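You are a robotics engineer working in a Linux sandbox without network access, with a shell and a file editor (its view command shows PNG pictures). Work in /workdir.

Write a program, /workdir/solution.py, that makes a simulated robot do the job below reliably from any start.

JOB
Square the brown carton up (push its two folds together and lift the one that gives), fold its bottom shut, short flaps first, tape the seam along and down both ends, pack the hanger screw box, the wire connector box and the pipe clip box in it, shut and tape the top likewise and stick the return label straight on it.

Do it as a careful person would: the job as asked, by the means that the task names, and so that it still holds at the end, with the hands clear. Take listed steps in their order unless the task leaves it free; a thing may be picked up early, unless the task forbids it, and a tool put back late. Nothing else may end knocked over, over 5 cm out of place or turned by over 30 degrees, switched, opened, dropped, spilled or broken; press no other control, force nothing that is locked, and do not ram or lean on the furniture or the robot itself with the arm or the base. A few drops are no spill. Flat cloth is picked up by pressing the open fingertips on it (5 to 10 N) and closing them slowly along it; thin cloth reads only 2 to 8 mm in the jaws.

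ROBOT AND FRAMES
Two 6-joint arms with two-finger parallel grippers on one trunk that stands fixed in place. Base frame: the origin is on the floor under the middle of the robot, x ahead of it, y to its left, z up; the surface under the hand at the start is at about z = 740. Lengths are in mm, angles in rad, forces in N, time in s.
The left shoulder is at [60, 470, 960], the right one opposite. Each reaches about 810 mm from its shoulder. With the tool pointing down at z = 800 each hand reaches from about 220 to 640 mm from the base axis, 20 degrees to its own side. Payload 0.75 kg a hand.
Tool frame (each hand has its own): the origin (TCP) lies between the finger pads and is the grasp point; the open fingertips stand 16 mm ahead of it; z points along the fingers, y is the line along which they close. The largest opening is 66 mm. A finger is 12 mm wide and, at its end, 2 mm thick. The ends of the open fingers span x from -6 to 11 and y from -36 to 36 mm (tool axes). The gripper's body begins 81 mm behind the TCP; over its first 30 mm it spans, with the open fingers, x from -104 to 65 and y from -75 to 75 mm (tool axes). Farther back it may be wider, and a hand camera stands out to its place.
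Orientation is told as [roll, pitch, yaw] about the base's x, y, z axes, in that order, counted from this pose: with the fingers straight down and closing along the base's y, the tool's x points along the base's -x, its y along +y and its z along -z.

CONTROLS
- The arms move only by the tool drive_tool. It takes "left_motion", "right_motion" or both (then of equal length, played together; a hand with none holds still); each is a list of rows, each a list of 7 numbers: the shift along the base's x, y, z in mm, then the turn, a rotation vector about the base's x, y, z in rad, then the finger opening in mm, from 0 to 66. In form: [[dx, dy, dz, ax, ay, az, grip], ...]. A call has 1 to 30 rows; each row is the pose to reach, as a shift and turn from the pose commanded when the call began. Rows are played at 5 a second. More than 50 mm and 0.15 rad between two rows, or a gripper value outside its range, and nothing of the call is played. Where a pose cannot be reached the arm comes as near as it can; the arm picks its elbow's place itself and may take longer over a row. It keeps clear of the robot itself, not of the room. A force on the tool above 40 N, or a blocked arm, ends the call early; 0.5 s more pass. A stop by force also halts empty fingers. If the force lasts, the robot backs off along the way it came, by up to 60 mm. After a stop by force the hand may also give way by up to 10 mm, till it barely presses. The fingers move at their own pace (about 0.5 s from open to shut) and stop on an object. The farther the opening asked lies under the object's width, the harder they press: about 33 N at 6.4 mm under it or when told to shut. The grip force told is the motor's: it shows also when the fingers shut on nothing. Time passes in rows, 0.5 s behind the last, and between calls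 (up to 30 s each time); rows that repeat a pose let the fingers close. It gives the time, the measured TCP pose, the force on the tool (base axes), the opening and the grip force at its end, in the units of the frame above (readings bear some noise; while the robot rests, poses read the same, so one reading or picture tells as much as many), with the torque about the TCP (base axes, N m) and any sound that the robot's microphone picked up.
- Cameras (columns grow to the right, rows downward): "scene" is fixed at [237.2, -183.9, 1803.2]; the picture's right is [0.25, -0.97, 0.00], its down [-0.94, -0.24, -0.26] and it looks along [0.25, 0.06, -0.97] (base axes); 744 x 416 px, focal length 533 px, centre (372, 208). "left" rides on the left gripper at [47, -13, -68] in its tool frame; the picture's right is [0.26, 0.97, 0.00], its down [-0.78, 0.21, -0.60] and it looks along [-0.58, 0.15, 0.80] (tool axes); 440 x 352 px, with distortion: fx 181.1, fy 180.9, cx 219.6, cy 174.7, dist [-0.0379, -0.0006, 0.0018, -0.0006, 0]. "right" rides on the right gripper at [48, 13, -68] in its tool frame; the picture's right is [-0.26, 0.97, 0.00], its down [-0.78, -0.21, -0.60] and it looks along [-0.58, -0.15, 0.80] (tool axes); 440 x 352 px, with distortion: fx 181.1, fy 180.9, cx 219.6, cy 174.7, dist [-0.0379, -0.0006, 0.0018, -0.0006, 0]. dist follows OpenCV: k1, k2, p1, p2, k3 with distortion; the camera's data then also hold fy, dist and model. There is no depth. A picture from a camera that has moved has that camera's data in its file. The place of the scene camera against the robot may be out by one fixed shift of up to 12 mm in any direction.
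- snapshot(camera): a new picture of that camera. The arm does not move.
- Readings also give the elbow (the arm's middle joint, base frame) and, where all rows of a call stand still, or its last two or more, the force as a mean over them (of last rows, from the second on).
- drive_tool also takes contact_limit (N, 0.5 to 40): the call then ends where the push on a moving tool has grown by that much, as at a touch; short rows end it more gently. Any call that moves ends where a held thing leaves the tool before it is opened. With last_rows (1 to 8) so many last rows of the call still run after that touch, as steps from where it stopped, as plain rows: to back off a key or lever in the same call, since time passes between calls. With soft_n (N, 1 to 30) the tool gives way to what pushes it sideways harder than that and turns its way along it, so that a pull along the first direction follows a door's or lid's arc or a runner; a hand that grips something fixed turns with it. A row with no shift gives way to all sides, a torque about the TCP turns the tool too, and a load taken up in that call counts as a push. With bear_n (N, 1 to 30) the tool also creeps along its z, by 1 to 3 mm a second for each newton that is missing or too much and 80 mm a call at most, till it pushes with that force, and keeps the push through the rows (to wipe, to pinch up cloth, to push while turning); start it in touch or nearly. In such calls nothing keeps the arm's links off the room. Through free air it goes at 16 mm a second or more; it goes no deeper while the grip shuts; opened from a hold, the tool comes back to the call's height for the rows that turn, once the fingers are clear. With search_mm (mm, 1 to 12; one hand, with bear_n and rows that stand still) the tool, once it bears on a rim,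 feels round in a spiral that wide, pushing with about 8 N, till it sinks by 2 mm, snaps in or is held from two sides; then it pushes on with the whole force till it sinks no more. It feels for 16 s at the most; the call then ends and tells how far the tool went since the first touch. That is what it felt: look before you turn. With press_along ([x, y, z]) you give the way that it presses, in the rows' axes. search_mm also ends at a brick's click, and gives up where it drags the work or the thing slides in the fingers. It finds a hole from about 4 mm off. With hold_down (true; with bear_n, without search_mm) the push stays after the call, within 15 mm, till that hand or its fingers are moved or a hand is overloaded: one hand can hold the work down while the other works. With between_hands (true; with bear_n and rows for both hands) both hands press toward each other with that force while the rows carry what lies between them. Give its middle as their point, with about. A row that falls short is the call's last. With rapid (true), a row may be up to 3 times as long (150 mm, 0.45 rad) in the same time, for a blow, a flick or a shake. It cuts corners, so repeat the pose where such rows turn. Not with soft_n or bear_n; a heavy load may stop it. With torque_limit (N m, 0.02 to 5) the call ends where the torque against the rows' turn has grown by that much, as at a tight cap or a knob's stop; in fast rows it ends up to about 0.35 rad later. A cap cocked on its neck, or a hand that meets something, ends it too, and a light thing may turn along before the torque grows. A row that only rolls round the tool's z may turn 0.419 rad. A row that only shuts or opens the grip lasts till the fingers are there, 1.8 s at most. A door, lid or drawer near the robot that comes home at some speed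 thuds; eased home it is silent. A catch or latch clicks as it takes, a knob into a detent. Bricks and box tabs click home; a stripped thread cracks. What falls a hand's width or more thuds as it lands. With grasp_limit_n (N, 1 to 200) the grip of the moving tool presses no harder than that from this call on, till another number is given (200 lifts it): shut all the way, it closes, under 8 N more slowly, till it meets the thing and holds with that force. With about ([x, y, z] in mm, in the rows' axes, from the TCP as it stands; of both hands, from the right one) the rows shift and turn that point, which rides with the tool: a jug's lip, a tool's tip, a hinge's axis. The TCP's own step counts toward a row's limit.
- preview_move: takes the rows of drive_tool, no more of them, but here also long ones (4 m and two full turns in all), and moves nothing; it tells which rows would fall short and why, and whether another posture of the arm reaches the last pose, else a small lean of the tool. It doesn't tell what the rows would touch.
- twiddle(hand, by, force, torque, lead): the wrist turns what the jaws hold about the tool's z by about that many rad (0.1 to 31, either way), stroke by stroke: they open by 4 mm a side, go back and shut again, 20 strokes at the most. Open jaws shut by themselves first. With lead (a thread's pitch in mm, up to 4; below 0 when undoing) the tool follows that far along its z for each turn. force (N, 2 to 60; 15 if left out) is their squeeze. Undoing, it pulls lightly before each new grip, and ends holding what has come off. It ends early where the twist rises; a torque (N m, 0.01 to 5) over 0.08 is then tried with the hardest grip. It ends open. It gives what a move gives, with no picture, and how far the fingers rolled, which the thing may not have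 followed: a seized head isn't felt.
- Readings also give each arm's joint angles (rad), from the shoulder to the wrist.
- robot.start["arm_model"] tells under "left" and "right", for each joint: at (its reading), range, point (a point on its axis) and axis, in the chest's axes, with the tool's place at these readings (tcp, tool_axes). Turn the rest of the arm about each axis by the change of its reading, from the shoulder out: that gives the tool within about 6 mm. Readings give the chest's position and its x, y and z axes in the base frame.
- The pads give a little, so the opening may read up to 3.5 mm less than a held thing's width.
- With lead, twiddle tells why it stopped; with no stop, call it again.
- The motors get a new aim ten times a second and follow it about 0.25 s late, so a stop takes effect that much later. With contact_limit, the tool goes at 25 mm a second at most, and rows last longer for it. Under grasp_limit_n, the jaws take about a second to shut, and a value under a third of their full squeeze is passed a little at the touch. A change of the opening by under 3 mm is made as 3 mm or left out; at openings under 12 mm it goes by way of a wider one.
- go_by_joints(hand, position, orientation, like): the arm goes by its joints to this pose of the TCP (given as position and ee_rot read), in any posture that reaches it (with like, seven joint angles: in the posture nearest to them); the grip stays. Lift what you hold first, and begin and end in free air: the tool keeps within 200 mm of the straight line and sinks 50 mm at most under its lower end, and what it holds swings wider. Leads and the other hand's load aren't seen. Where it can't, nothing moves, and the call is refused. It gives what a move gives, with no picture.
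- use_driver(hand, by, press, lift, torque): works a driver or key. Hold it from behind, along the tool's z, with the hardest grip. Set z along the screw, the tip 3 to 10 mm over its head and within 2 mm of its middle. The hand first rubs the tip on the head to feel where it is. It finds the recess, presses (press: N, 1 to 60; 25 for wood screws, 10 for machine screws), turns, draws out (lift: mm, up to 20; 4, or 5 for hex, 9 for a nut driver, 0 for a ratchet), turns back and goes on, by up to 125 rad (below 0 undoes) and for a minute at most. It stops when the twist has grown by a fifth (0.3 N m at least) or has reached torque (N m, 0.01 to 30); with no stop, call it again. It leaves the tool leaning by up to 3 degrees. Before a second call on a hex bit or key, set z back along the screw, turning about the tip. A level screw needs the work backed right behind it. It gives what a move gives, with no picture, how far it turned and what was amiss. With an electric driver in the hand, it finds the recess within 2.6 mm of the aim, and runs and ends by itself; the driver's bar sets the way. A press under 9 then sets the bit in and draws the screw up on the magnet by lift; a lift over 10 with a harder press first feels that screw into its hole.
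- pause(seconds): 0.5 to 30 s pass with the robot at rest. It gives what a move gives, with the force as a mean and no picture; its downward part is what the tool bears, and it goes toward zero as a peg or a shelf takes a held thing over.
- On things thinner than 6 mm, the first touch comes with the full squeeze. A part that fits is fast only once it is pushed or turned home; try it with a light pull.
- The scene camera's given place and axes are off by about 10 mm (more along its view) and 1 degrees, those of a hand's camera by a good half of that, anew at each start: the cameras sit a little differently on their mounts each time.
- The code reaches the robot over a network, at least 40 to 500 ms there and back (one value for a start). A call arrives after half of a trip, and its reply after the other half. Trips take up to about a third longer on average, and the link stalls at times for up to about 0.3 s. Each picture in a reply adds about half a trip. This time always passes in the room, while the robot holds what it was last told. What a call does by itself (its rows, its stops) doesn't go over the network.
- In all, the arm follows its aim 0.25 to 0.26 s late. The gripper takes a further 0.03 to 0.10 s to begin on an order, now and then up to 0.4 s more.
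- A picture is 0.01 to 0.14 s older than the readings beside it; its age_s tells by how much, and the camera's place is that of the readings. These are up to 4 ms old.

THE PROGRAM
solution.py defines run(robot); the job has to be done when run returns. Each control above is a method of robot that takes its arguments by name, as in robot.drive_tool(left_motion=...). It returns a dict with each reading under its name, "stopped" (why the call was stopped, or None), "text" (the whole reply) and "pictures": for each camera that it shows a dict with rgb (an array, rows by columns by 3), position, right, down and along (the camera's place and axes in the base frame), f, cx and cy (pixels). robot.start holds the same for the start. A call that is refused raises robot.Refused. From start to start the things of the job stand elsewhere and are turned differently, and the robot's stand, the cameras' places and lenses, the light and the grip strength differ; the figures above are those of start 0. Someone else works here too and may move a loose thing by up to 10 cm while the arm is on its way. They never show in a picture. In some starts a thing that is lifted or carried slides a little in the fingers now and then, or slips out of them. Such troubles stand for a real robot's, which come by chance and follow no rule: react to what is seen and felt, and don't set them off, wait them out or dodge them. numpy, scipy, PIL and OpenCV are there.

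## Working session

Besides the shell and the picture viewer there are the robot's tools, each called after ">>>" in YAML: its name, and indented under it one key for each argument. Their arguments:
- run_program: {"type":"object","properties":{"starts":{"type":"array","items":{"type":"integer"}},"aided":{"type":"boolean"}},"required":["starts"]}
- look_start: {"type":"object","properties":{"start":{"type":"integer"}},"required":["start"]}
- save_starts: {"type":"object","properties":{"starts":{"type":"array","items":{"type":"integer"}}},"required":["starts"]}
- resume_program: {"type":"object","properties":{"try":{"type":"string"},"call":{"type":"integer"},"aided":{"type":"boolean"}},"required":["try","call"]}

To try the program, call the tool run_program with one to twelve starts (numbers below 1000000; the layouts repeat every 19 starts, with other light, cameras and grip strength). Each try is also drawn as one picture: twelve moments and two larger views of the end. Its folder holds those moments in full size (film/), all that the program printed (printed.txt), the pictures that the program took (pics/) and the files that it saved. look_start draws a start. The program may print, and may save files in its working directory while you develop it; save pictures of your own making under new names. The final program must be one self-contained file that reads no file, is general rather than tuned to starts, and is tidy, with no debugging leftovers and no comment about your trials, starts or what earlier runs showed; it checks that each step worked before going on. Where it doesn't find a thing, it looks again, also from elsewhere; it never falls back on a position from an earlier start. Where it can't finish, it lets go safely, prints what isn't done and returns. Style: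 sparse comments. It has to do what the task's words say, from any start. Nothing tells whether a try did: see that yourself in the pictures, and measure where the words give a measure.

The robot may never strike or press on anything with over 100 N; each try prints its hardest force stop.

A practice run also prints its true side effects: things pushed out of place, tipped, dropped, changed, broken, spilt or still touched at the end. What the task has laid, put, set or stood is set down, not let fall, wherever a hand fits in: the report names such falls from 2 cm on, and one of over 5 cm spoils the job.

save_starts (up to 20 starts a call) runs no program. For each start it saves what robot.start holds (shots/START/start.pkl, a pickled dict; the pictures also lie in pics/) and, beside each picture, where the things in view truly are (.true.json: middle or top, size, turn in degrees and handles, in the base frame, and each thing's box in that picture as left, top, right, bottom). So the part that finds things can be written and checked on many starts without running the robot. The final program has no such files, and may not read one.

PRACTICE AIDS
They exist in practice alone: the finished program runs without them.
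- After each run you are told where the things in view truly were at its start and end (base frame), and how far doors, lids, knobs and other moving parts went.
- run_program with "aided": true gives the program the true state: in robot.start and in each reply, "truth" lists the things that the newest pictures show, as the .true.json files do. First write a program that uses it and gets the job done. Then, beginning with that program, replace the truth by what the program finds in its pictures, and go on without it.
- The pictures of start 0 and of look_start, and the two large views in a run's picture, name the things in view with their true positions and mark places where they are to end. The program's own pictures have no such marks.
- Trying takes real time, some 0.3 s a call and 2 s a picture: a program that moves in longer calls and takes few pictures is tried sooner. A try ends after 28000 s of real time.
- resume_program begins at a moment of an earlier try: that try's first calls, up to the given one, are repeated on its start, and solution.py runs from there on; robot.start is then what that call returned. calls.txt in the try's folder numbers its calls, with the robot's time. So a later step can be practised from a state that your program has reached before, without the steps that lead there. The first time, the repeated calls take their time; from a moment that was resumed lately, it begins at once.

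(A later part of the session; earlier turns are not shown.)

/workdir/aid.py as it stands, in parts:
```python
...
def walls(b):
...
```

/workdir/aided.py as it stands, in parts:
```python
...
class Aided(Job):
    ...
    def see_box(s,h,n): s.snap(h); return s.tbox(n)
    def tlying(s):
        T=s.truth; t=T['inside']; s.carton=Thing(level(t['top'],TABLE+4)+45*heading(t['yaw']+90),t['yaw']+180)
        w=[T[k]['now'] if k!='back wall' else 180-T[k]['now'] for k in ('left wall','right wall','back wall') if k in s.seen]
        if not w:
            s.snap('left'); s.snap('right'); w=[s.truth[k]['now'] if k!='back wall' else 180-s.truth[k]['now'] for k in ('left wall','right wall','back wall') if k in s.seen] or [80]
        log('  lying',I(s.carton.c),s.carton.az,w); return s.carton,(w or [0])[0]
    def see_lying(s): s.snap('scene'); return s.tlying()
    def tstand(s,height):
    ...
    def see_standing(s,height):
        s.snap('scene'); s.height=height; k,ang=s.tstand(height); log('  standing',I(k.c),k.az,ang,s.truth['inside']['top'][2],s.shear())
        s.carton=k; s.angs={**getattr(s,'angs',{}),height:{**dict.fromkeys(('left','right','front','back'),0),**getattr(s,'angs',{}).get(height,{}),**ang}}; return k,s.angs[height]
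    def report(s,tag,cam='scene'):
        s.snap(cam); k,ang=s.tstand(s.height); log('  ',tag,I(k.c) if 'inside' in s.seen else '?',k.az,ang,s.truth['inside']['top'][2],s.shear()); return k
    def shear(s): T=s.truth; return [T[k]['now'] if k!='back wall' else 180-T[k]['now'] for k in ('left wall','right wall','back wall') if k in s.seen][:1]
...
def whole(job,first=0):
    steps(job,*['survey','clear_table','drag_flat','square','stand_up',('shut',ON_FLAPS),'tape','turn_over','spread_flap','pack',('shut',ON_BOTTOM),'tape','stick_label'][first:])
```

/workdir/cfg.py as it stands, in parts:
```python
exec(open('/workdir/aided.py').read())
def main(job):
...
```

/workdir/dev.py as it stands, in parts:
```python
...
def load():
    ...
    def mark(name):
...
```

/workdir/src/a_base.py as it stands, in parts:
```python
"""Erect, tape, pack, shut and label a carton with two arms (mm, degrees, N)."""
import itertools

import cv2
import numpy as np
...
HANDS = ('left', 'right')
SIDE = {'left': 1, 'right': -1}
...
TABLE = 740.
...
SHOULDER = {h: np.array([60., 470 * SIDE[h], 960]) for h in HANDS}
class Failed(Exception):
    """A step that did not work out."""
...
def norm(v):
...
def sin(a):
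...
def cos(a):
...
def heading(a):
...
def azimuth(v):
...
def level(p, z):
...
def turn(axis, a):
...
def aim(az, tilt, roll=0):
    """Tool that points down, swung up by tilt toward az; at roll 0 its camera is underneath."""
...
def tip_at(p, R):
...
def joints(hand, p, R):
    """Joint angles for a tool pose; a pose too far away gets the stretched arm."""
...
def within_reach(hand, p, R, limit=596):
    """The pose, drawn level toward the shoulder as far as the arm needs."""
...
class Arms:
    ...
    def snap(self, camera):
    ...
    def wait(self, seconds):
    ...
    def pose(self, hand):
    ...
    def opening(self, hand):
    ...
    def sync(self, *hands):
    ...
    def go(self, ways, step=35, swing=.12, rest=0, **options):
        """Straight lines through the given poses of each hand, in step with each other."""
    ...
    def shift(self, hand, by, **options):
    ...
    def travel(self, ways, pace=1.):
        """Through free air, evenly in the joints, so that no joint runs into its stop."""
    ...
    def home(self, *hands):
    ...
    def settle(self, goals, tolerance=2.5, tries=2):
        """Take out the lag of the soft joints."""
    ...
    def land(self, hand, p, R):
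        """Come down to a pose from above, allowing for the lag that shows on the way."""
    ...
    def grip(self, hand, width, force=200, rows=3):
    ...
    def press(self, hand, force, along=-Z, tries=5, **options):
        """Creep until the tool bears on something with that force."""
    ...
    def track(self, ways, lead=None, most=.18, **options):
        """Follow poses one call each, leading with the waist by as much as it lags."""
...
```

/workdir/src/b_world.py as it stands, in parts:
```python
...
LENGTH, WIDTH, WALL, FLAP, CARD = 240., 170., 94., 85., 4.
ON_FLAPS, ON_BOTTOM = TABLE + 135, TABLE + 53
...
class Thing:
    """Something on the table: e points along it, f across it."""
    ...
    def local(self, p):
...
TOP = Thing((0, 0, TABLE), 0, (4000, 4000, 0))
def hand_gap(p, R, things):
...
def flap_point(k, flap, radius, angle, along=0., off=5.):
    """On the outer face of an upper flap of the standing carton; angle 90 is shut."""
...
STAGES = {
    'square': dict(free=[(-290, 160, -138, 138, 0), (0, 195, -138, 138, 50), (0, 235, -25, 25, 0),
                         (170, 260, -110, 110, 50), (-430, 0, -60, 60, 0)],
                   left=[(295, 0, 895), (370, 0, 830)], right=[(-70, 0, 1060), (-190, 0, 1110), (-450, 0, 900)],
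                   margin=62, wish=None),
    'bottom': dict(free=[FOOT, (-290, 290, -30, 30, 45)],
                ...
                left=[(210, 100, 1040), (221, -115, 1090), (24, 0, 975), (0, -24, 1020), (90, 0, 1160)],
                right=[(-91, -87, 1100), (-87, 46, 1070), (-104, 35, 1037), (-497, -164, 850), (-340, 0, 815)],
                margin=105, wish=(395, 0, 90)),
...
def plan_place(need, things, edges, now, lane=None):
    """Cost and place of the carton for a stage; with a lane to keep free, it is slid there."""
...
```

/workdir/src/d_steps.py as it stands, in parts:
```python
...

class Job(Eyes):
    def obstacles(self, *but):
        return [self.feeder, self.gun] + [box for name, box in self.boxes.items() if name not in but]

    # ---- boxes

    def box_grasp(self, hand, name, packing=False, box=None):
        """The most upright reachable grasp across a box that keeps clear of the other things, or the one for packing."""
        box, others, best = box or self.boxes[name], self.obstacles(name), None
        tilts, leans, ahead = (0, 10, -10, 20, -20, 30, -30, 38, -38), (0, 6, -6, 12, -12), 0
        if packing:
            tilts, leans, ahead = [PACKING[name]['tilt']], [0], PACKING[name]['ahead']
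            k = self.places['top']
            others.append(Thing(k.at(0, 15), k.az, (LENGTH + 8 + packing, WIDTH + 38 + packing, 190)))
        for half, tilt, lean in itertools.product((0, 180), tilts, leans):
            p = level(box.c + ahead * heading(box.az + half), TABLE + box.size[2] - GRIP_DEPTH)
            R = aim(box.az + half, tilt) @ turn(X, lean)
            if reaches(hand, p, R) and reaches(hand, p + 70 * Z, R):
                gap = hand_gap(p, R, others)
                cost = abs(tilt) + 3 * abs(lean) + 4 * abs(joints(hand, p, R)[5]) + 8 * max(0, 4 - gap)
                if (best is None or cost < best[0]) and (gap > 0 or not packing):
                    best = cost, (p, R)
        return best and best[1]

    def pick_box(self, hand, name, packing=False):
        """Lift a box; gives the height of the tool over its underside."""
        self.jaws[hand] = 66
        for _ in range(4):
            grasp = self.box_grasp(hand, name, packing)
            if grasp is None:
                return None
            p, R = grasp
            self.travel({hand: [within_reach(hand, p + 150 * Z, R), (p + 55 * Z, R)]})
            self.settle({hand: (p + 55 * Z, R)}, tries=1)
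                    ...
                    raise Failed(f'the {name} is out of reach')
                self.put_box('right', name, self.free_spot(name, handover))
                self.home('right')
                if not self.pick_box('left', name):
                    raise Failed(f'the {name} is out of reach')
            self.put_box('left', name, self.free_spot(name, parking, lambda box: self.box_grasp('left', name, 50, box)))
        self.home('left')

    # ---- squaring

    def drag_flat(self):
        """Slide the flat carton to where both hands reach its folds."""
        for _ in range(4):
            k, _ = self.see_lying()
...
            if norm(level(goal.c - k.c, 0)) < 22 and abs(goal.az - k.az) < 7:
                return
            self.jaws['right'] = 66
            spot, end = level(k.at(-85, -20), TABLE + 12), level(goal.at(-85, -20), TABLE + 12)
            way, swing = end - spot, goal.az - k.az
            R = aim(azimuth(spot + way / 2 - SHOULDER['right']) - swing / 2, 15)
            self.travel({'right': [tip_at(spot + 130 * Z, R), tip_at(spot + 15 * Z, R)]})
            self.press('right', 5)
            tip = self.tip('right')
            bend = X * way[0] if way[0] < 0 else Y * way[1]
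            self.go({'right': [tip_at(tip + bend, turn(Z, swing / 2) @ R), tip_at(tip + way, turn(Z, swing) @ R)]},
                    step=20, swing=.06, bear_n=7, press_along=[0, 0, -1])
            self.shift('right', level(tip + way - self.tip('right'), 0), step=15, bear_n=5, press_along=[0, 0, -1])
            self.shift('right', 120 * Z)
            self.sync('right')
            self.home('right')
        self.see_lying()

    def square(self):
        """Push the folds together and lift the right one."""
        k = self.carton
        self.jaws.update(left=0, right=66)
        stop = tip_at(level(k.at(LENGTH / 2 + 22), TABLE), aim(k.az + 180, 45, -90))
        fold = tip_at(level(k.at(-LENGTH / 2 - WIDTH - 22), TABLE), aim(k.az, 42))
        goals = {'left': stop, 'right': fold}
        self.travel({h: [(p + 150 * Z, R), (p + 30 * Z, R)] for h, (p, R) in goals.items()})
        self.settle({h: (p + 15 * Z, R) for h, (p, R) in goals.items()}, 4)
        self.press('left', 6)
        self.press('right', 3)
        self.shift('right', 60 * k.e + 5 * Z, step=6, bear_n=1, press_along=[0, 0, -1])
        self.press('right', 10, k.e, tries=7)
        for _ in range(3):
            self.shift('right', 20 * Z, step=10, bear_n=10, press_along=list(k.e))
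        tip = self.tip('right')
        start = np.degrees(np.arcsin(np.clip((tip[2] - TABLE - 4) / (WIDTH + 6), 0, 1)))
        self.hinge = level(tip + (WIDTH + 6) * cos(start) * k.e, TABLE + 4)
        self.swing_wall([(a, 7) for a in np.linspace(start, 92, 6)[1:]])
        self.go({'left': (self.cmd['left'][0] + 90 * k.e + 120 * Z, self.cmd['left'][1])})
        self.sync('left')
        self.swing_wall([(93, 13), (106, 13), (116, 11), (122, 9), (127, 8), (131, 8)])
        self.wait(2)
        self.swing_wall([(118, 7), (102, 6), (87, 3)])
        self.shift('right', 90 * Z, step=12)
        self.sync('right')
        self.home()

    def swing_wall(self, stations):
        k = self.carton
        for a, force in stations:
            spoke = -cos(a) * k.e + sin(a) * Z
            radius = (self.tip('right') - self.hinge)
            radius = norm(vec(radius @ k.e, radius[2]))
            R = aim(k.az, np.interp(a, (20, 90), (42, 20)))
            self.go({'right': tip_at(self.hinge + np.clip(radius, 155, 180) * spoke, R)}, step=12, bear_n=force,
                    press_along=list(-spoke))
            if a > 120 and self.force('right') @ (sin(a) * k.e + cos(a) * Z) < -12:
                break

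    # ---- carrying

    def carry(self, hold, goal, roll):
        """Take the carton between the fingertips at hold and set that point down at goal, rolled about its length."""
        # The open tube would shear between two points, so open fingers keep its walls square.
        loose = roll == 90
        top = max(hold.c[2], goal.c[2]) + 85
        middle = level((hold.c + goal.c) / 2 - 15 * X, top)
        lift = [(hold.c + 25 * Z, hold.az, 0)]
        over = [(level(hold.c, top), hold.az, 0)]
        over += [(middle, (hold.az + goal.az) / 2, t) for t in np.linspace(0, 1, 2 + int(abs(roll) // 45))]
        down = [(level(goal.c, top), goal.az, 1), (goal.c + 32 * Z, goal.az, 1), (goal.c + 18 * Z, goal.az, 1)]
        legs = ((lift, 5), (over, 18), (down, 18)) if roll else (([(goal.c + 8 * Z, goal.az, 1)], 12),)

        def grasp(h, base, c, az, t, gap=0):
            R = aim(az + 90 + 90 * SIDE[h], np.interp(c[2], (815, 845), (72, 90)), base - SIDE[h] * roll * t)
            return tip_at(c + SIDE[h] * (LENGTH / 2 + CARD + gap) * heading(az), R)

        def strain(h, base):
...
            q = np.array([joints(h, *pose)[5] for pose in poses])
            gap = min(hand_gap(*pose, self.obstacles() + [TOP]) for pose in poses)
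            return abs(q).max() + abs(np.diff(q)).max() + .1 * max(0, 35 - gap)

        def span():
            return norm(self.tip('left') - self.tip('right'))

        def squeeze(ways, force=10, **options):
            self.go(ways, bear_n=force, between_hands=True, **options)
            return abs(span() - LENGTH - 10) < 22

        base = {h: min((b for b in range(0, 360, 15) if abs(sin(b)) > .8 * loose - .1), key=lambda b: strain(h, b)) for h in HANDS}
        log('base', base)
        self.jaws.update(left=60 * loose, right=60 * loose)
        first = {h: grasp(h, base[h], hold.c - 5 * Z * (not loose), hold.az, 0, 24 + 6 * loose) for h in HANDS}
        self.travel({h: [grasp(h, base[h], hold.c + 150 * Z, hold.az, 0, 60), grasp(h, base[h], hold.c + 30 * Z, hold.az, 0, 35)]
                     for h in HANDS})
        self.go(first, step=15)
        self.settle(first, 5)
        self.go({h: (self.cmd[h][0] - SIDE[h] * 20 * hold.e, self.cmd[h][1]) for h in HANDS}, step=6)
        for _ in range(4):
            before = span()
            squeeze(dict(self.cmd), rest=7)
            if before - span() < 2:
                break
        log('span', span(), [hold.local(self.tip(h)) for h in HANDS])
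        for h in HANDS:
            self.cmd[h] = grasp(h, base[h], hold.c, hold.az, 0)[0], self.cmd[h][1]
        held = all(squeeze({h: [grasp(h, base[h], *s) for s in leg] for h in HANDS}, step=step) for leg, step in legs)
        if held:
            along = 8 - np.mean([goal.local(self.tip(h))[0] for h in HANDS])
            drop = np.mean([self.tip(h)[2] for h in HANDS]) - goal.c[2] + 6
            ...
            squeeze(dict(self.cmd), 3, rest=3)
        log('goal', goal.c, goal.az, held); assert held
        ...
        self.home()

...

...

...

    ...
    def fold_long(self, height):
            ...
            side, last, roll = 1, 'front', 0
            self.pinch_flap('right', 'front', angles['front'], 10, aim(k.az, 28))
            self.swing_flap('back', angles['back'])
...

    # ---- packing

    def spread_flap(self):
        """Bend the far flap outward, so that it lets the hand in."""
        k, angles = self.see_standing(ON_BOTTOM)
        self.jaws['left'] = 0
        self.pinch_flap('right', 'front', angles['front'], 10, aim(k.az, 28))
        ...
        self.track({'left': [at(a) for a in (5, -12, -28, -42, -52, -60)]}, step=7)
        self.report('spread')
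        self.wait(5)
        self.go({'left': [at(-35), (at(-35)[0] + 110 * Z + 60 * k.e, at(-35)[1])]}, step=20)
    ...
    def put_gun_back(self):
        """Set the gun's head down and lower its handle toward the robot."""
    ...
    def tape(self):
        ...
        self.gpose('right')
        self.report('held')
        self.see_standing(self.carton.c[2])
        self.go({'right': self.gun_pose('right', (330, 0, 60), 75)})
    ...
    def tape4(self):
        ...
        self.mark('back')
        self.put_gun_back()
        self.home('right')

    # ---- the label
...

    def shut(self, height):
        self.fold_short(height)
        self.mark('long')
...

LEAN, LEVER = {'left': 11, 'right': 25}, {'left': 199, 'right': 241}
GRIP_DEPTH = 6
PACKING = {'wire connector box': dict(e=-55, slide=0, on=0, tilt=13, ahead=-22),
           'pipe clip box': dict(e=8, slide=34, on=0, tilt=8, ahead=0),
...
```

View /workdir/v/a.png

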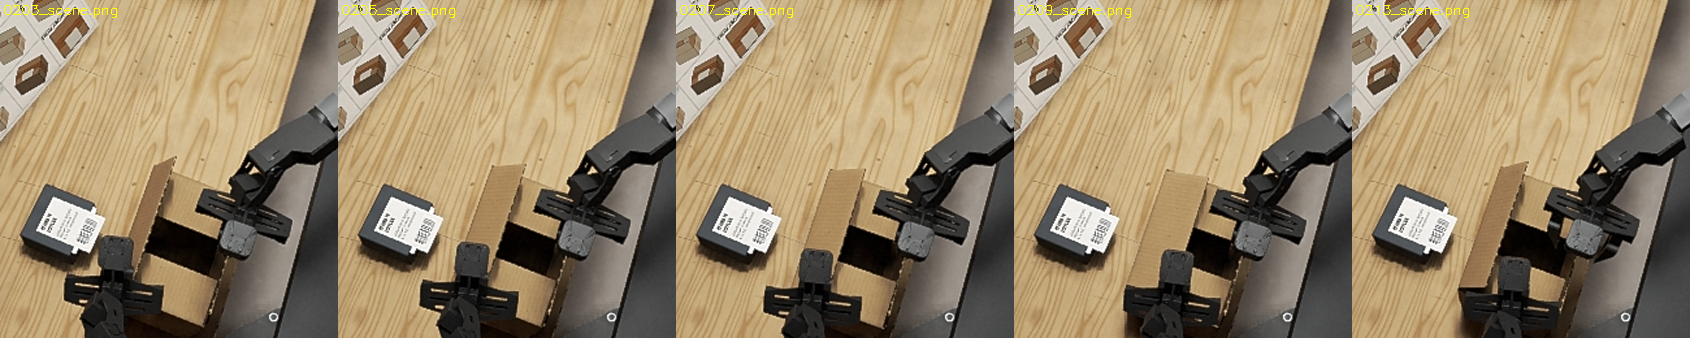

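```bash
cd /workdir && cp src/d_steps.py old/d_steps_100.py && python3 - <<'E'
s=open('src/d_steps.py').read()
a=s.index("    # ---- squaring"); b=s.index("    # ---- packing")
new='''    # ---- squaring

    def drag_flat(self, k, goal):
        """Slide the flat carton to where both hands reach its folds."""
        self.jaws['right'] = 66
        spot, end = level(k.at(-85, -20), TABLE + 12), level(goal.at(-85, -20), TABLE + 12)
        way, swing = end - spot, goal.az - k.az
        R = aim(azimuth(spot + way / 2 - SHOULDER['right']) - swing / 2, 15)
        self.travel({'right': [tip_at(spot + 130 * Z, R), tip_at(spot + 15 * Z, R)]})
        self.expect_lying(k, 25)
        self.press('right', 5)
        tip = self.tip('right')
        bend = X * way[0] if way[0] < 0 else Y * way[1]
        self.go({'right': [tip_at(tip + bend, turn(Z, swing / 2) @ R), tip_at(tip + way, turn(Z, swing) @ R)]},
                step=20, swing=.06, bear_n=7, press_along=[0, 0, -1])
        self.shift('right', level(tip + way - self.tip('right'), 0), step=15, bear_n=5, press_along=[0, 0, -1])
        self.withdraw(right=120 * Z)

    def expect_lying(self, k, tolerance):
        if norm(self.see_lying(near=True)[0].c - k.c) > tolerance:
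            raise Failed('the carton was moved')

    def lift_fold(self, k, angle):
        """Push the folds together and lift the right one until the walls stand upright."""
        flat = angle < 15
        self.jaws.update(left=0, right=66)
        hinge = level(k.at(-LENGTH / 2 + 25 * (not flat)), TABLE + 4)
        goals = {'left': tip_at(level(k.at(LENGTH / 2 + 22), TABLE), aim(k.az + 180, 45, -90)),
                 'right': tip_at(level(k.at(-LENGTH / 2 - WIDTH - 22), TABLE), aim(k.az, 42)) if flat
                 else self.on_wall(hinge, angle, WIDTH + 8)}
        self.travel({h: [(p + 150 * Z, R), (p + 30 * Z, R)] for h, (p, R) in goals.items()})
        self.settle({h: (p + 15 * Z, R) for h, (p, R) in goals.items()}, 4)
        self.expect_lying(k, 12)
        self.press('left', 6)
        if flat:
            self.press('right', 3)
            self.shift('right', 60 * k.e + 5 * Z, step=6, bear_n=1, press_along=[0, 0, -1])
            self.press('right', 10, k.e, tries=7)
            for _ in range(3):
                self.shift('right', 20 * Z, step=10, bear_n=10, press_along=list(k.e))
            tip = self.tip('right')
            angle = np.degrees(np.arcsin(np.clip((tip[2] - TABLE - 4) / (WIDTH + 6), 0, 1)))
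            hinge = level(tip + (WIDTH + 6) * cos(angle) * k.e, TABLE + 4)
        else:
            self.press('right', 5, cos(angle) * k.e - sin(angle) * Z)
        for a in np.linspace(angle, 91, 6)[1:]:
            radius = norm(k.local(self.tip('right'))[::2] - k.local(hinge)[::2])
            if radius < 135:
                raise Failed('the fold did not rise')
            self.go({'right': self.on_wall(hinge, a, np.clip(radius, 155, 180))}, step=12, bear_n=7,
                    press_along=list(cos(a) * k.e - sin(a) * Z))
        self.press('right', 14, tries=2, hold_down=True)
        return hinge - 25 * (not flat) * k.e

    def on_wall(self, hinge, angle, radius):
        k = self.carton
        return tip_at(hinge + radius * (sin(angle) * Z - cos(angle) * k.e), aim(k.az, np.interp(angle, (20, 90), (42, 20))))

    def overbend(self, hinge):
        """Lean the walls past upright by their top, as the creases spring back."""
        k = self.carton

        def top(a):
            return tip_at(hinge + 125 * k.e + (WIDTH + 5) * (sin(a) * Z - cos(a) * k.e), aim(k.az + 180, 25))

        p, R = top(91)
        self.sync('left')
        self.shift('left', 70 * k.e + 80 * Z)
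        self.jaws['left'] = 66
        self.travel({'left': [(p + 190 * k.e + 30 * Z, R), (p + 45 * Z, R)]})
        self.land('left', p + 12 * Z, R)
        self.press('left', 14, hold_down=True)
        self.sync('right')
        self.shift('right', 60 * Z - 70 * k.e, step=20)
        self.sync('left')
        last = 91
        for a, force in (104, 18), (116, 14), (126, 10), (134, 9), (118, 3), (102, 1):
            self.shift('left', top(a)[0] - top(last)[0], step=10, bear_n=force, press_along=[0, 0, -1])
            if a == 134:
                self.press('left', 12, tries=2)
                self.wait(1)
            last = a
        self.withdraw(left=100 * Z - 25 * k.e, right=40 * Z)

    def square(self):
        for _ in range(8):
            k, angle = self.see_lying()
            if angle > 74:
                return
            goal = plan_place(STAGES['square'], self.obstacles(), self.edges, k)[1]
            with self.attempt():
                if angle < 15 and (norm(level(goal.c - k.c, 0)) > 22 or abs(goal.az - k.az) > 7):
                    self.drag_flat(k, goal)
                else:
                    self.overbend(self.lift_fold(k, angle))
        raise Failed('the carton would not square up')

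    # ---- carrying

    def carry(self, hold, goal, roll, place):
        """Take the carton between the fingertips at hold, roll it about its length and stand it at place."""
        top = max(hold.c[2], goal.c[2]) + 85
        middle = level((hold.c + goal.c) / 2 - 15 * X, top)
        over = [(level(hold.c, top), hold.az, 0)]
        over += [(middle, (hold.az + goal.az) / 2, t) for t in np.linspace(0, 1, 2 + int(roll // 45))]
        down = [(level(goal.c, top), goal.az, 1), (goal.c + 32 * Z, goal.az, 1), (goal.c + 18 * Z, goal.az, 1)]
        legs = (([(hold.c + 25 * Z, hold.az, 0)], 5), (over, 18), (down, 18)) if roll else (([(goal.c + 8 * Z, goal.az, 1)], 12),)

        def grasp(h, base, c, az, t, gap=0):
            R = aim(az + 90 + 90 * SIDE[h], np.interp(c[2], (815, 845), (72, 90)), base - SIDE[h] * roll * t)
            return tip_at(c + SIDE[h] * (LENGTH / 2 + CARD + gap) * heading(az), R)

        def strain(h, base):
            poses = [grasp(h, base, *s) for s in [(hold.c, hold.az, 0)] + over * (roll > 0) + [(goal.c, goal.az, 1)]]
            q = np.array([joints(h, *pose)[5] for pose in poses])
            gap = min(hand_gap(*pose, self.obstacles() + [TOP]) for pose in poses)
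            return abs(q).max() + abs(np.diff(q)).max() + .1 * max(0, 35 - gap)

        def span():
            return norm(self.tip('left') - self.tip('right'))

        def squeeze(ways, force=10, **options):
            self.go(ways, bear_n=force, between_hands=True, **options)
            if span() < LENGTH - 25:
                raise Failed('the carton slipped from the hands')

        # Until it is taped the carton shears between two points, so open fingers lie along its walls.
        loose = not self.taped
        bases = [b for b in range(0, 360, 15) if not loose or abs(sin(b - roll)) < .55]
        base = {h: min(bases, key=lambda b: strain(h, b)) for h in HANDS}
        log('base', base)
        self.jaws.update(left=60 * loose, right=60 * loose)
        first = {h: grasp(h, base[h], hold.c - 5 * Z * (not loose), hold.az, 0, 24 + 6 * loose) for h in HANDS}
        self.travel({h: [grasp(h, base[h], hold.c + 150 * Z, hold.az, 0, 60), grasp(h, base[h], hold.c + 30 * Z, hold.az, 0, 35)]
                     for h in HANDS})
        self.go(first, step=15)
        self.settle(first, 5)
        self.go({h: (self.cmd[h][0] - SIDE[h] * 20 * hold.e, self.cmd[h][1]) for h in HANDS}, step=6)
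        for _ in range(4):
            before = span()
            squeeze(dict(self.cmd), rest=7)
            if before - span() < 2:
                break
        log('span', span(), [hold.local(self.tip(h)) for h in HANDS])
        for h in HANDS:
            self.cmd[h] = grasp(h, base[h], hold.c, hold.az, 0)[0], self.cmd[h][1]
        for leg, step in legs:
            squeeze({h: [grasp(h, base[h], *s) for s in leg] for h in HANDS}, step=step)
        along = 8 - np.mean([goal.local(self.tip(h))[0] for h in HANDS])
        drop = np.mean([self.tip(h)[2] for h in HANDS]) - goal.c[2] + 6
        squeeze({h: [(self.cmd[h][0] + along * goal.e - t * drop * Z, self.cmd[h][1]) for t in (.3, 1)] for h in HANDS}, 8, step=6)
        self.carton = place
        for _ in range(2):
            k, _ = self.see_standing(place.c[2])
            if norm(k.c - place.c) < 10 and abs(k.az - place.az) < 4:
                break
            squeeze({h: (self.cmd[h][0] + place.at(SIDE[h] * LENGTH / 2) - k.at(SIDE[h] * LENGTH / 2), self.cmd[h][1])
                     for h in HANDS}, 8, step=5)
        squeeze(dict(self.cmd), 3, rest=3)
        for h in HANDS[::-1]:
            self.shift(h, SIDE[h] * 50 * goal.e, step=10)
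        self.withdraw(**{h: SIDE[h] * 20 * goal.e + 160 * Z for h in HANDS})

    def place_for(self, height):
        place = plan_place(STAGES['bottom' if height == ON_FLAPS else 'top'], self.obstacles(), self.edges, self.carton)[1]
        return Thing(level(place.c, height), place.az)

    def stand_up(self):
        k, angle = self.see_lying()
        place = self.place_for(ON_FLAPS)
        self.carry(Thing(k.at(-103 / np.tan(np.radians(angle)), 0, 103), k.az), Thing(place.at(0, 18), place.az), 90, place)

    def turn_over(self):
        k, _ = self.see_standing(ON_FLAPS)
        place = self.place_for(ON_BOTTOM)
        self.carry(Thing(k.at(z=-18), k.az), Thing(place.at(z=18), place.az), 180, place)

    def slide(self, place):
        k, up = self.carton, 18 * (self.carton.c[2] == ON_BOTTOM)
        place = Thing(level(place.c, k.c[2]), place.az)
        self.carry(Thing(k.at(z=up), k.az), Thing(place.at(z=up), place.az), 0, place)

    def line_up(self, height):
        """Look at the standing carton and slide it back if it has left its place."""
        k, angles = self.see_standing(height)
        place = self.place_for(height)
        if abs(k.c[0] - place.c[0]) > 18 or abs(k.c[1] - place.c[1]) > 28 or abs(k.az - place.az) > 9:
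            self.slide(place)
            k, angles = self.see_standing(height)
        return k, angles

    # ---- flaps

    def fold_short(self, angles):
        """Fold both short flaps far in, as they spring back; one that lands on the boxes stays under the right hand."""
        k = self.carton
        packed = k.c[2] == ON_BOTTOM
        self.jaws.update(left=56, right=26 if packed else 56)

        def at(h, a):
            a = max(a, angles[h] - 25)
            if packed and h == 'right':
                return tip_at(flap_point(k, h, 56, min(a, 96), 42, 4), aim(k.az, 48))
            R = aim(k.az + 90 + 90 * SIDE[h], np.interp(a, (85, 160), (27, -3)), 180)
            return tip_at(flap_point(k, h, np.interp(a, (60, 135), (62, 48)), a, 8 * packed, 4), R)

        first = {h: at(h, -90) for h in HANDS}
        self.travel({h: (level(p + SIDE[h] * 45 * k.e, k.c[2] + 165), R) for h, (p, R) in first.items()})
        self.go(first)
        self.settle(first, 3)
        stations = [a for a in (-8, 0, 8, 16, 26, 38, 52, 68, 84, 102, 120, 138, 155, 168) if a > min(angles[h] for h in HANDS) - 20]
        self.track({h: [at(h, a) for a in stations] for h in HANDS}, step=6)
        if packed:
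            self.sync('right')
            self.press('right', 18, hold_down=True)
        self.wait(1)
        done = HANDS[:1] if packed else HANDS
        self.go({h: [at(h, 130), at(h, 95), at(h, 70)] for h in done}, step=14)
        self.withdraw(**{h: 70 * Z + SIDE[h] * 50 * k.e for h in done})

    def pinch_flap(self, flap, angle):
        """Anchor the carton by a standing flap."""
        self.jaws['right'] = 66
        p, R = tip_at(flap_point(self.carton, flap, 62, angle, 10, 0), aim(self.carton.az, 28))
        self.travel({'right': (p + 70 * Z, R)})
        self.land('right', p, R)
        self.grip('right', 0)
        self.press('right', 8, tries=1, hold_down=True)

    def swing_flap(self, flap, start, along=68):
        """Push a long flap round its crease with the left fingertips and hold it down."""
        k = self.carton
        inward = k.f if flap == 'front' else -k.f
        R = aim(k.az + (180 if flap == 'front' else 192), 45)
        hinge = flap_point(k, flap, 0, 0, along, 0)

        def at(a):
            return hinge + np.interp(a, (10, 45, 90), (68, 61, 52)) * (sin(a) * inward + cos(a) * Z)

        self.jaws['left'] = 0
        p = tip_at(at(start - 25) if start > 0 else hinge + (FLAP * sin(start) - 29) * inward + 62 * cos(start) * Z, R)[0]
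        self.travel({'left': within_reach('left', level(p, hinge[2] + 135), R)})
        self.land('left', p, R)
        for a in [a for a in (-15, 0, 14, 28, 42, 56, 70) if a > start - 10]:
            lead = (self.cmd['left'][0] - self.pose('left')[0]) @ inward
            if lead > 48:
                raise Failed(f'the {flap} flap is stuck')
            slack = max(0, lead - np.interp(a, (42, 70), (45, 12)))
            self.shift('left', at(a) - self.tip('left') - slack * inward, step=6)
            log('    ', a, (self.tip('left') - hinge) @ np.stack([inward, Z], 1), lead)
        self.shift('left', at(86) + (68 - along) * k.e - self.tip('left'), step=8)
        self.press('left', 13, hold_down=True)
        if self.tip('left')[2] > hinge[2] + 22:
            raise Failed(f'the {flap} flap would not go down')

    def hold_flap(self, flap):
        """The stiffer right arm holds the carton by a folded long flap."""
        k = self.carton
        self.jaws['right'] = 36
        p, R = tip_at(k.at(8, 46 if flap == 'back' else -46, 56), aim(k.az, 26, 0 if flap == 'back' else 180))
        self.travel({'right': within_reach('right', p + (115 if flap == 'back' else 80) * Z, R)})
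        self.land('right', p + 12 * Z, R)
        self.press('right', 14, hold_down=True)

    def straddle(self, side):
        """Spread the left fingers over the seam, which frees the right hand."""
        k = self.carton
        self.sync('left')
        self.jaws['left'] = 66
        self.shift('left', level(k.at(68, 8 * side) - self.tip('left'), 14), step=15, rest=3)
        for _ in range(3):
            across = k.local(self.tip('left'))[1]
            if abs(across) > 5:
                self.shift('left', -across * k.f, step=10)
        self.press('left', 10, hold_down=True)
        self.withdraw(right=100 * Z - 60 * k.e)

    def shut(self, height):
        """Fold all flaps, the short ones first; the left hand ends across the seam."""
        packed = height == ON_BOTTOM
        first, last = ('front', 'back') if packed else ('back', 'front')
        for _ in range(6):
            with self.attempt():
                k, angles = self.line_up(height)
                if angles[first] < 40:
                    if packed or min(angles[h] for h in HANDS) < 88:
                        self.fold_short(angles)
                        self.mark('long')
                        k, angles = self.see_standing(height)
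                    if min(angles[h] for h in HANDS) < 84:
                        raise Failed('a short flap stands up')
                    if not packed:
                        self.pinch_flap(last, angles[last])
                    self.swing_flap(first, angles[first], -15 if packed else 68)
                    self.sync('right')
                    self.grip('right', 26 if packed else 66)
                    self.shift('right', 65 * Z, step=20)
                    k, angles = self.see_standing(height)
                    if angles[first] < 75:
                        raise Failed(f'the {first} flap sprang back')
                    self.hold_flap(first)
                    self.sync('left')
                    self.shift('left', 130 * Z + 20 * k.e)
                else:
                    self.hold_flap(first)
                self.swing_flap(last, angles[last])
                if self.see_standing(height)[1][last] < 75:
                    raise Failed(f'the {last} flap sprang back')
                self.straddle(-1 if packed else 1)
                if min(self.see_standing(height)[1].values()) > 80:
                    return
                raise Failed('a flap stands up')
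        raise Failed('the flaps would not shut')

'''
s=s[:a]+new+s[b:]
s=s[:s.index("    def shut(self, height):\n        self.fold_short(height)")].rstrip()+"\n"+s[s.index("\n\nLEAN, LEVER"):]
s=s.replace('''class Job(Eyes):
''','''class Job(Eyes):
    taped = 0

    def withdraw(self, **ways):
        """Take hands off the work and out of the picture."""
        self.sync(*ways)
        self.go({h: within_reach(h, self.cmd[h][0] + by, self.cmd[h][1]) for h, by in ways.items()}, step=25)
        self.home(*ways)

    @contextmanager
    def attempt(self):
        """If what is tried fails, the hands let go, so that it can be looked at and tried again."""
        try:
            yield
        except Failed as trouble:
            print('trying again:', trouble)
            self.release()

    def release(self):
        self.sync(*HANDS)
        for h in HANDS:
            if self.jaws[h] + 1.5 < self.opening(h):
                self.grip(h, min(66, self.opening(h) + 25))
        self.withdraw(**{h: max(0, 1010 - self.tip(h)[2]) * Z - 25 * level(self.pose(h)[1][:, 2], 0) for h in HANDS})

''')
s=s.replace("self.pinch_flap('right', 'front', angles['front'], 10, aim(k.az, 28))","self.pinch_flap('front', angles['front'])")
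s=s.replace('''        k, angles = self.see_standing(ON_BOTTOM)
        self.jaws['left'] = 0''','''        k, angles = self.line_up(ON_BOTTOM)
        self.jaws['left'] = 0''')
s=s.replace("        self.report('spread')\n        self.wait(5)","        self.wait(1)")
s=s.replace("        self.put_gun_back()\n        self.home('right')","        self.put_gun_back()\n        self.home('right')\n        self.taped += 1")
s=s.replace("        self.report('held')\n","")
open('src/d_steps.py','w').write(s)
s=open('src/a_base.py').read()
s=s.replace("import itertools\n","import itertools\nfrom contextlib import contextmanager\n")
open('src/a_base.py','w').write(s)
s=open('src/b_world.py').read()
s=s.replace("(-104, 35, 1037), ","")
open('src/b_world.py','w').write(s)
s=open('aided.py').read()
s=s.replace("def see_lying(s): s.snap('scene'); return s.tlying()","def see_lying(s,near=False): s.snap('scene'); return s.tlying(near)")
s=s.replace("def tlying(s):","def tlying(s,near=True):").replace("        if not w:\n","        if not w and not near:\n")
s=s.replace("'drag_flat',","")
# flap angles not in view: ask the hand cameras
s=s.replace("s.snap('scene'); s.height=height; k,ang=s.tstand(height);","s.snap('scene'); s.height=height; k,ang=s.tstand(height)\n        for h in HANDS:\n            if len(ang)<4 and s.pose(h)[0][2]<1075: s.snap(h); ang={**s.tstand(height)[1],**ang}\n       ")
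open('aided.py','w').write(s)
E
sed -n '/def see_standing/,/def report/p' aided.py; python3 -c "import dev; dev.load()"
```

```text
    def see_standing(s,height):
        s.snap('scene'); s.height=height; k,ang=s.tstand(height)
        for h in HANDS:
            if len(ang)<4 and s.pose(h)[0][2]<1075: s.snap(h); ang={**s.tstand(height)[1],**ang}
        log('  standing',I(k.c),k.az,ang,s.truth['inside']['top'][2],s.shear())
        s.carton=k; s.angs={**getattr(s,'angs',{}),height:{**dict.fromkeys(('left','right','front','back'),0),**getattr(s,'angs',{}).get(height,{}),**ang}}; return k,s.angs[height]
    def report(s,tag,cam='scene'):
```

```bash
cd /workdir && python3 - <<'E'
s=open('aided.py').read()
s=s.replace("    def report(s,tag","""    def fold_short(s,a): super().fold_short(a); s.angs[s.height].update(left=96,right=96)
    def swing_flap(s,f,*a): super().swing_flap(f,*a); s.angs[s.height][f]=90
    def report(s,tag""")
open('aided.py','w').write(s)
E
```

```text
(no output)
```

>>> run_program:
  starts: [1,0,13,2]
  aided: true

```text
start 1: the program ran to its end; ended at 1104 s after 630 calls; force stops 0; side effects: none; picture: runs/101_start1/film.png
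truly, at the start (base frame, mm): hanger screw box middle [340.0, 88.0, 760.0], turned 122.0 degrees; brown carton inside top [413.0, -145.0, 828.0], turned -105.0 degrees; wire connector box middle [513.0, 234.0, 760.0], turned -6.0 degrees; pipe clip box middle [499.0, 110.0, 758.0], turned -128.0 degrees; return label middle [615.0, 89.0, 815.0], turned -76.0 degrees; brown carton front bottom flap middle [365.0, -132.0, 742.0], turned to 0.0 degrees (shut 90.0, open 0.0); brown carton left bottom flap middle [378.0, -99.0, 749.0], turned to 0.0 degrees (shut 90.0, open 0.0); brown carton back bottom flap middle [322.0, -296.0, 752.0], turned to 0.0 degrees (shut 90.0, open 0.0); brown carton left wall middle [465.0, -122.0, 749.0], turned to 2.0 degrees (shut 90.0, open 0.0); brown carton back wall middle [413.0, -320.0, 752.0], turned to 178.0 degrees (shut 90.0, open 0.0); label feeder middle [640.0, 95.0, 777.0], turned -76.0 degrees; brown carton left top flap middle [552.0, -145.0, 749.0], turned to 0.0 degrees (shut 90.0, open 0.0); brown carton front top flap middle [547.0, -180.0, 742.0], turned to 0.0 degrees (shut 90.0, open 0.0); brown carton back top flap middle [504.0, -344.0, 752.0], turned to 0.0 degrees (shut 90.0, open 0.0)
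truly, at the end (base frame, mm): brown carton middle [438.0, -194.0, 792.0], turned -68.0 degrees; return label middle [313.0, -183.0, 845.0], turned -175.0 degrees; brown carton right top flap middle [387.0, -297.0, 839.0], turned to 90.0 degrees (shut 90.0, open 0.0); brown carton back top flap middle [316.0, -239.0, 843.0], turned to 90.2 degrees (shut 90.0, open 0.0); brown carton right wall middle [402.0, -338.0, 792.0], turned to 91.1 degrees (shut 90.0, open 0.0); brown carton back wall middle [276.0, -255.0, 792.0], turned to 88.9 degrees (shut 90.0, open 0.0); brown carton front top flap middle [398.0, -210.0, 843.0], turned to 90.3 degrees (shut 90.0, open 0.0); brown carton left top flap middle [327.0, -152.0, 834.0], turned to 97.4 degrees (shut 90.0, open 0.0)
truly, parts that move: brown carton front bottom flap turns from 90 (shut) to 0 (open) degrees: 0 at the start, 0 to 90.5 on the way, 90 at the end; brown carton left bottom flap turns from 90 (shut) to 0 (open) degrees: 0 at the start, 0 to 163.5 on the way, 89.8 at the end; brown carton back bottom flap turns from 90 (shut) to 0 (open) degrees: 0 at the start, 0 to 90.7 on the way, 90 at the end; brown carton left wall turns from 90 (shut) to 0 (open) degrees: 2 at the start, 2 to 135 on the way, 91.1 at the end; brown carton back wall turns from 90 (shut) to 0 (open) degrees: 178 at the start, 45 to 178 on the way, 88.9 at the end; brown carton left top flap turns from 90 (shut) to 0 (open) degrees: 0 at the start, -1.5 to 163.7 on the way, 97.4 at the end; brown carton front top flap turns from 90 (shut) to 0 (open) degrees: 0 at the start, -38.8 to 90.3 on the way, 90.3 at the end; brown carton back top flap turns from 90 (shut) to 0 (open) degrees: 0 at the start, -2.1 to 90.6 on the way, 90.2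 at the end

start 0: the program ran to its end; ended at 729 s after 354 calls; force stops 1, the hardest at 40 N; side effects: rt screws is still touched; picture: runs/101_start0/film.png
truly, at the start (base frame, mm): hanger screw box middle [381.0, 138.0, 760.0], turned -74.0 degrees; brown carton inside top [468.0, -283.0, 828.0], turned -90.0 degrees; wire connector box middle [427.0, -35.0, 760.0], turned -73.0 degrees; pipe clip box middle [330.0, -58.0, 758.0], turned -64.0 degrees; return label middle [630.0, -71.0, 815.0], turned -107.0 degrees; brown carton front bottom flap middle [419.0, -283.0, 742.0], turned to 0.0 degrees (shut 90.0, open 0.0); brown carton left bottom flap middle [423.0, -248.0, 749.0], turned to 0.0 degrees (shut 90.0, open 0.0); brown carton left wall middle [513.0, -248.0, 749.0], turned to 2.0 degrees (shut 90.0, open 0.0); brown carton back bottom flap middle [419.0, -453.0, 752.0], turned to 0.0 degrees (shut 90.0, open 0.0); brown carton back wall middle [513.0, -453.0, 752.0], turned to 178.0 degrees (shut 90.0, open 0.0); brown carton left top flap middle [603.0, -248.0, 749.0], turned to 0.0 degrees (shut 90.0, open 0.0); brown carton front top flap middle [607.0, -283.0, 742.0], turned to 0.0 degrees (shut 90.0, open 0.0); brown carton back top flap middle [606.0, -453.0, 752.0], turned to 0.0 degrees (shut 90.0, open 0.0); label feeder middle [655.0, -78.0, 777.0], turned -107.0 degrees
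truly, at the end (base frame, mm): brown carton middle [462.0, -8.0, 792.0], turned -86.0 degrees; hanger screw box middle [469.0, 293.0, 760.0], turned 0.0 degrees; brown carton inside top [375.0, -14.0, 748.0], turned -86.0 degrees; wire connector box middle [308.0, 340.0, 760.0], turned -5.0 degrees; pipe clip box middle [587.0, 292.0, 758.0], turned 1.0 degrees; return label middle [630.0, -71.0, 815.0], turned -107.0 degrees; brown carton right wall middle [383.0, -138.0, 792.0], turned to 87.8 degrees (shut 90.0, open 0.0); brown carton right top flap middle [383.0, -138.0, 882.0], turned to 0.0 degrees (shut 90.0, open 0.0); brown carton left top flap middle [367.0, 105.0, 882.0], turned to 0.0 degrees (shut 90.0, open 0.0); brown carton left wall middle [367.0, 105.0, 792.0], turned to 87.8 degrees (shut 90.0, open 0.0); brown carton right bottom flap middle [379.0, -95.0, 746.0], turned to 90.1 degrees (shut 90.0, open 0.0); brown carton left bottom flap middle [372.0, 62.0, 746.0], turned to 90.0 degrees (shut 90.0, open 0.0); brown carton back wall middle [289.0, -26.0, 792.0], turned to 92.2 degrees (shut 90.0, open 0.0); brown carton back top flap middle [290.0, -25.0, 886.0], turned to 1.3 degrees (shut 90.0, open 0.0); brown carton back bottom flap middle [332.0, -23.0, 742.0], turned to 90.3 degrees (shut 90.0, open 0.0); brown carton front bottom flap middle [419.0, -11.0, 742.0], turned to 90.3 degrees (shut 90.0, open 0.0)
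truly, parts that move: brown carton front bottom flap turns from 90 (shut) to 0 (open) degrees: 0 at the start, -0.9 to 90.4 on the way, 90.3 at the end; brown carton left bottom flap turns from 90 (shut) to 0 (open) degrees: 0 at the start, 0 to 160.8 on the way, 90 at the end; brown carton left wall turns from 90 (shut) to 0 (open) degrees: 2 at the start, 2 to 135 on the way, 87.8 at the end; brown carton back bottom flap turns from 90 (shut) to 0 (open) degrees: 0 at the start, 0 to 90.5 on the way, 90.3 at the end; brown carton back wall turns from 90 (shut) to 0 (open) degrees: 178 at the start, 45 to 178 on the way, 92.2 at the end; brown carton left top flap turns from 90 (shut) to 0 (open) degrees: 0 at the start, 0 to 0 on the way, 0 at the end; brown carton front top flap turns from 90 (shut) to 0 (open) degrees: 0 at the start, -2.4 to 7.9 on the way, -0.4 at the end; brown carton back top flap turns from 90 (shut) to 0 (open) degrees: 0 at the start, -2.3 to 1.7 on the way, 1.3 at the end

start 13: the program ran to its end; ended at 746 s after 410 calls; force stops 1, the hardest at 40 N; side effects: rt gun on the floor; rt carton front top is still touched; picture: runs/101_start13/film.png
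truly, at the start (base frame, mm): brown carton middle [450.0, -238.0, 742.0], turned -85.0 degrees; hanger screw box middle [342.0, 116.0, 760.0], turned 77.0 degrees; brown carton inside top [406.0, -242.0, 828.0], turned -85.0 degrees; wire connector box middle [474.0, 124.0, 760.0], turned 95.0 degrees; pipe clip box middle [354.0, -37.0, 758.0], turned 9.0 degrees; return label middle [605.0, 19.0, 815.0], turned -66.0 degrees; brown carton left bottom flap middle [357.0, -211.0, 749.0], turned to 0.0 degrees (shut 90.0, open 0.0); brown carton front bottom flap middle [357.0, -246.0, 742.0], turned to 0.0 degrees (shut 90.0, open 0.0); brown carton left wall middle [447.0, -203.0, 749.0], turned to 2.0 degrees (shut 90.0, open 0.0); brown carton back bottom flap middle [372.0, -415.0, 752.0], turned to 0.0 degrees (shut 90.0, open 0.0); brown carton left top flap middle [536.0, -195.0, 749.0], turned to 0.0 degrees (shut 90.0, open 0.0); brown carton front top flap middle [543.0, -229.0, 742.0], turned to 0.0 degrees (shut 90.0, open 0.0); brown carton back wall middle [465.0, -407.0, 752.0], turned to 178.0 degrees (shut 90.0, open 0.0); brown carton back top flap middle [559.0, -399.0, 752.0], turned to 0.0 degrees (shut 90.0, open 0.0); label feeder middle [628.0, 29.0, 777.0], turned -66.0 degrees
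truly, at the end (base frame, mm): brown carton middle [286.0, 475.0, 978.0], turned 9.0 degrees; hanger screw box middle [420.0, 320.0, 760.0], turned -169.0 degrees; wire connector box middle [484.0, 378.0, 760.0], turned 161.0 degrees; pipe clip box middle [578.0, 331.0, 758.0], turned -2.0 degrees; return label middle [605.0, 19.0, 815.0], turned -66.0 degrees; brown carton front top flap middle [335.0, 494.0, 1050.0], turned to -34.7 degrees (shut 90.0, open 0.0); brown carton left top flap middle [249.0, 369.0, 1108.0], turned to 0.2 degrees (shut 90.0, open 0.0); brown carton left wall middle [196.0, 373.0, 1036.0], turned to 87.7 degrees (shut 90.0, open 0.0); brown carton front bottom flap middle [260.0, 435.0, 932.0], turned to 90.2 degrees (shut 90.0, open 0.0); brown carton back top flap middle [359.0, 298.0, 1029.0], turned to -0.7 degrees (shut 90.0, open 0.0); brown carton right top flap middle [447.0, 400.0, 968.0], turned to -1.0 degrees (shut 90.0, open 0.0); brown carton back bottom flap middle [271.0, 349.0, 918.0], turned to 90.2 degrees (shut 90.0, open 0.0); brown carton back wall middle [304.0, 304.0, 954.0], turned to 92.3 degrees (shut 90.0, open 0.0); brown carton right bottom flap middle [331.0, 400.0, 882.0], turned to 90.3 degrees (shut 90.0, open 0.0); brown carton right wall middle [393.0, 405.0, 895.0], turned to 87.7 degrees (shut 90.0, open 0.0)
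truly, parts that move: brown carton left bottom flap turns from 90 (shut) to 0 (open) degrees: 0 at the start, 0 to 164.9 on the way, 91.8 at the end; brown carton front bottom flap turns from 90 (shut) to 0 (open) degrees: 0 at the start, -38.2 to 90.4 on the way, 90.2 at the end; brown carton left wall turns from 90 (shut) to 0 (open) degrees: 2 at the start, 2 to 135 on the way, 87.7 at the end; brown carton back bottom flap turns from 90 (shut) to 0 (open) degrees: 0 at the start, -0.5 to 90.6 on the way, 90.2 at the end; brown carton left top flap turns from 90 (shut) to 0 (open) degrees: 0 at the start, 0 to 0.2 on the way, 0.2 at the end; brown carton front top flap turns from 90 (shut) to 0 (open) degrees: 0 at the start, -57.1 to 8.8 on the way, -34.7 at the end; brown carton back wall turns from 90 (shut) to 0 (open) degrees: 178 at the start, 45 to 178 on the way, 92.3 at the end; brown carton back top flap turns from 90 (shut) to 0 (open) degrees: 0 at the start, -2.6 to 17.7 on the way, -0.7 at the end

start 2: the program ran to its end; ended at 98 s after 72 calls; force stops 0; side effects: none; picture: runs/101_start2/film.png
truly, at the start (base frame, mm): hanger screw box middle [294.0, -19.0, 760.0], turned 108.0 degrees; brown carton inside top [402.0, -208.0, 828.0], turned -95.0 degrees; wire connector box middle [452.0, 189.0, 760.0], turned 29.0 degrees; pipe clip box middle [400.0, 37.0, 758.0], turned -53.0 degrees; return label middle [582.0, 50.0, 815.0], turned -126.0 degrees; brown carton left bottom flap middle [360.0, -169.0, 749.0], turned to 0.0 degrees (shut 90.0, open 0.0); brown carton front bottom flap middle [353.0, -204.0, 742.0], turned to 0.0 degrees (shut 90.0, open 0.0); brown carton left wall middle [450.0, -177.0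, 749.0], turned to 2.0 degrees (shut 90.0, open 0.0); brown carton back bottom flap middle [339.0, -373.0, 752.0], turned to 0.0 degrees (shut 90.0, open 0.0); brown carton back wall middle [432.0, -381.0, 752.0], turned to 178.0 degrees (shut 90.0, open 0.0); brown carton left top flap middle [539.0, -184.0, 749.0], turned to 0.0 degrees (shut 90.0, open 0.0); brown carton front top flap middle [540.0, -220.0, 742.0], turned to 0.0 degrees (shut 90.0, open 0.0); brown carton back top flap middle [526.0, -389.0, 752.0], turned to 0.0 degrees (shut 90.0, open 0.0); label feeder middle [603.0, 35.0, 777.0], turned -126.0 degrees
truly, at the end (base frame, mm): brown carton middle [447.0, -212.0, 742.0], turned -95.0 degrees; hanger screw box middle [298.0, -27.0, 760.0], turned 108.0 degrees; brown carton inside top [402.0, -208.0, 828.0], turned -95.0 degrees; wire connector box middle [474.0, 334.0, 760.0], turned 1.0 degrees; pipe clip box middle [571.0, 336.0, 758.0], turned 2.0 degrees; return label middle [582.0, 50.0, 815.0], turned -126.0 degrees; brown carton left bottom flap middle [360.0, -169.0, 749.0], turned to 0.0 degrees (shut 90.0, open 0.0); brown carton front bottom flap middle [353.0, -204.0, 742.0], turned to 0.0 degrees (shut 90.0, open 0.0); brown carton left wall middle [450.0, -177.0, 749.0], turned to 2.0 degrees (shut 90.0, open 0.0); brown carton left top flap middle [539.0, -184.0, 749.0], turned to 0.0 degrees (shut 90.0, open 0.0); label feeder middle [603.0, 35.0, 777.0], turned -126.0 degrees; brown carton front top flap middle [540.0, -220.0, 742.0], turned to 0.0 degrees (shut 90.0, open 0.0); brown carton back bottom flap middle [339.0, -373.0, 752.0], turned to 0.0 degrees (shut 90.0, open 0.0); brown carton back wall middle [432.0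, -381.0, 752.0], turned to 178.0 degrees (shut 90.0, open 0.0); brown carton back top flap middle [526.0, -389.0, 752.0], turned to 0.0 degrees (shut 90.0, open 0.0); red tape gun middle [515.0, -616.0, 769.0], turned 20.0 degrees
truly, parts that move: brown carton left bottom flap turns from 90 (shut) to 0 (open) degrees: 0 at the start, 0 to 0 on the way, 0 at the end; brown carton front bottom flap turns from 90 (shut) to 0 (open) degrees: 0 at the start, 0 to 0 on the way, 0 at the end; brown carton left wall turns from 90 (shut) to 0 (open) degrees: 2 at the start, 2 to 2 on the way, 2 at the end; brown carton back bottom flap turns from 90 (shut) to 0 (open) degrees: 0 at the start, 0 to 0 on the way, 0 at the end; brown carton back wall turns from 90 (shut) to 0 (open) degrees: 178 at the start, 178 to 178 on the way, 178 at the end; brown carton left top flap turns from 90 (shut) to 0 (open) degrees: 0 at the start, 0 to 0 on the way, 0 at the end; brown carton front top flap turns from 90 (shut) to 0 (open) degrees: 0 at the start, 0 to 0 on the way, 0 at the end; brown carton back top flap turns from 90 (shut) to 0 (open) degrees: 0 at the start, 0 to 0 on the way, 0 at the end
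```

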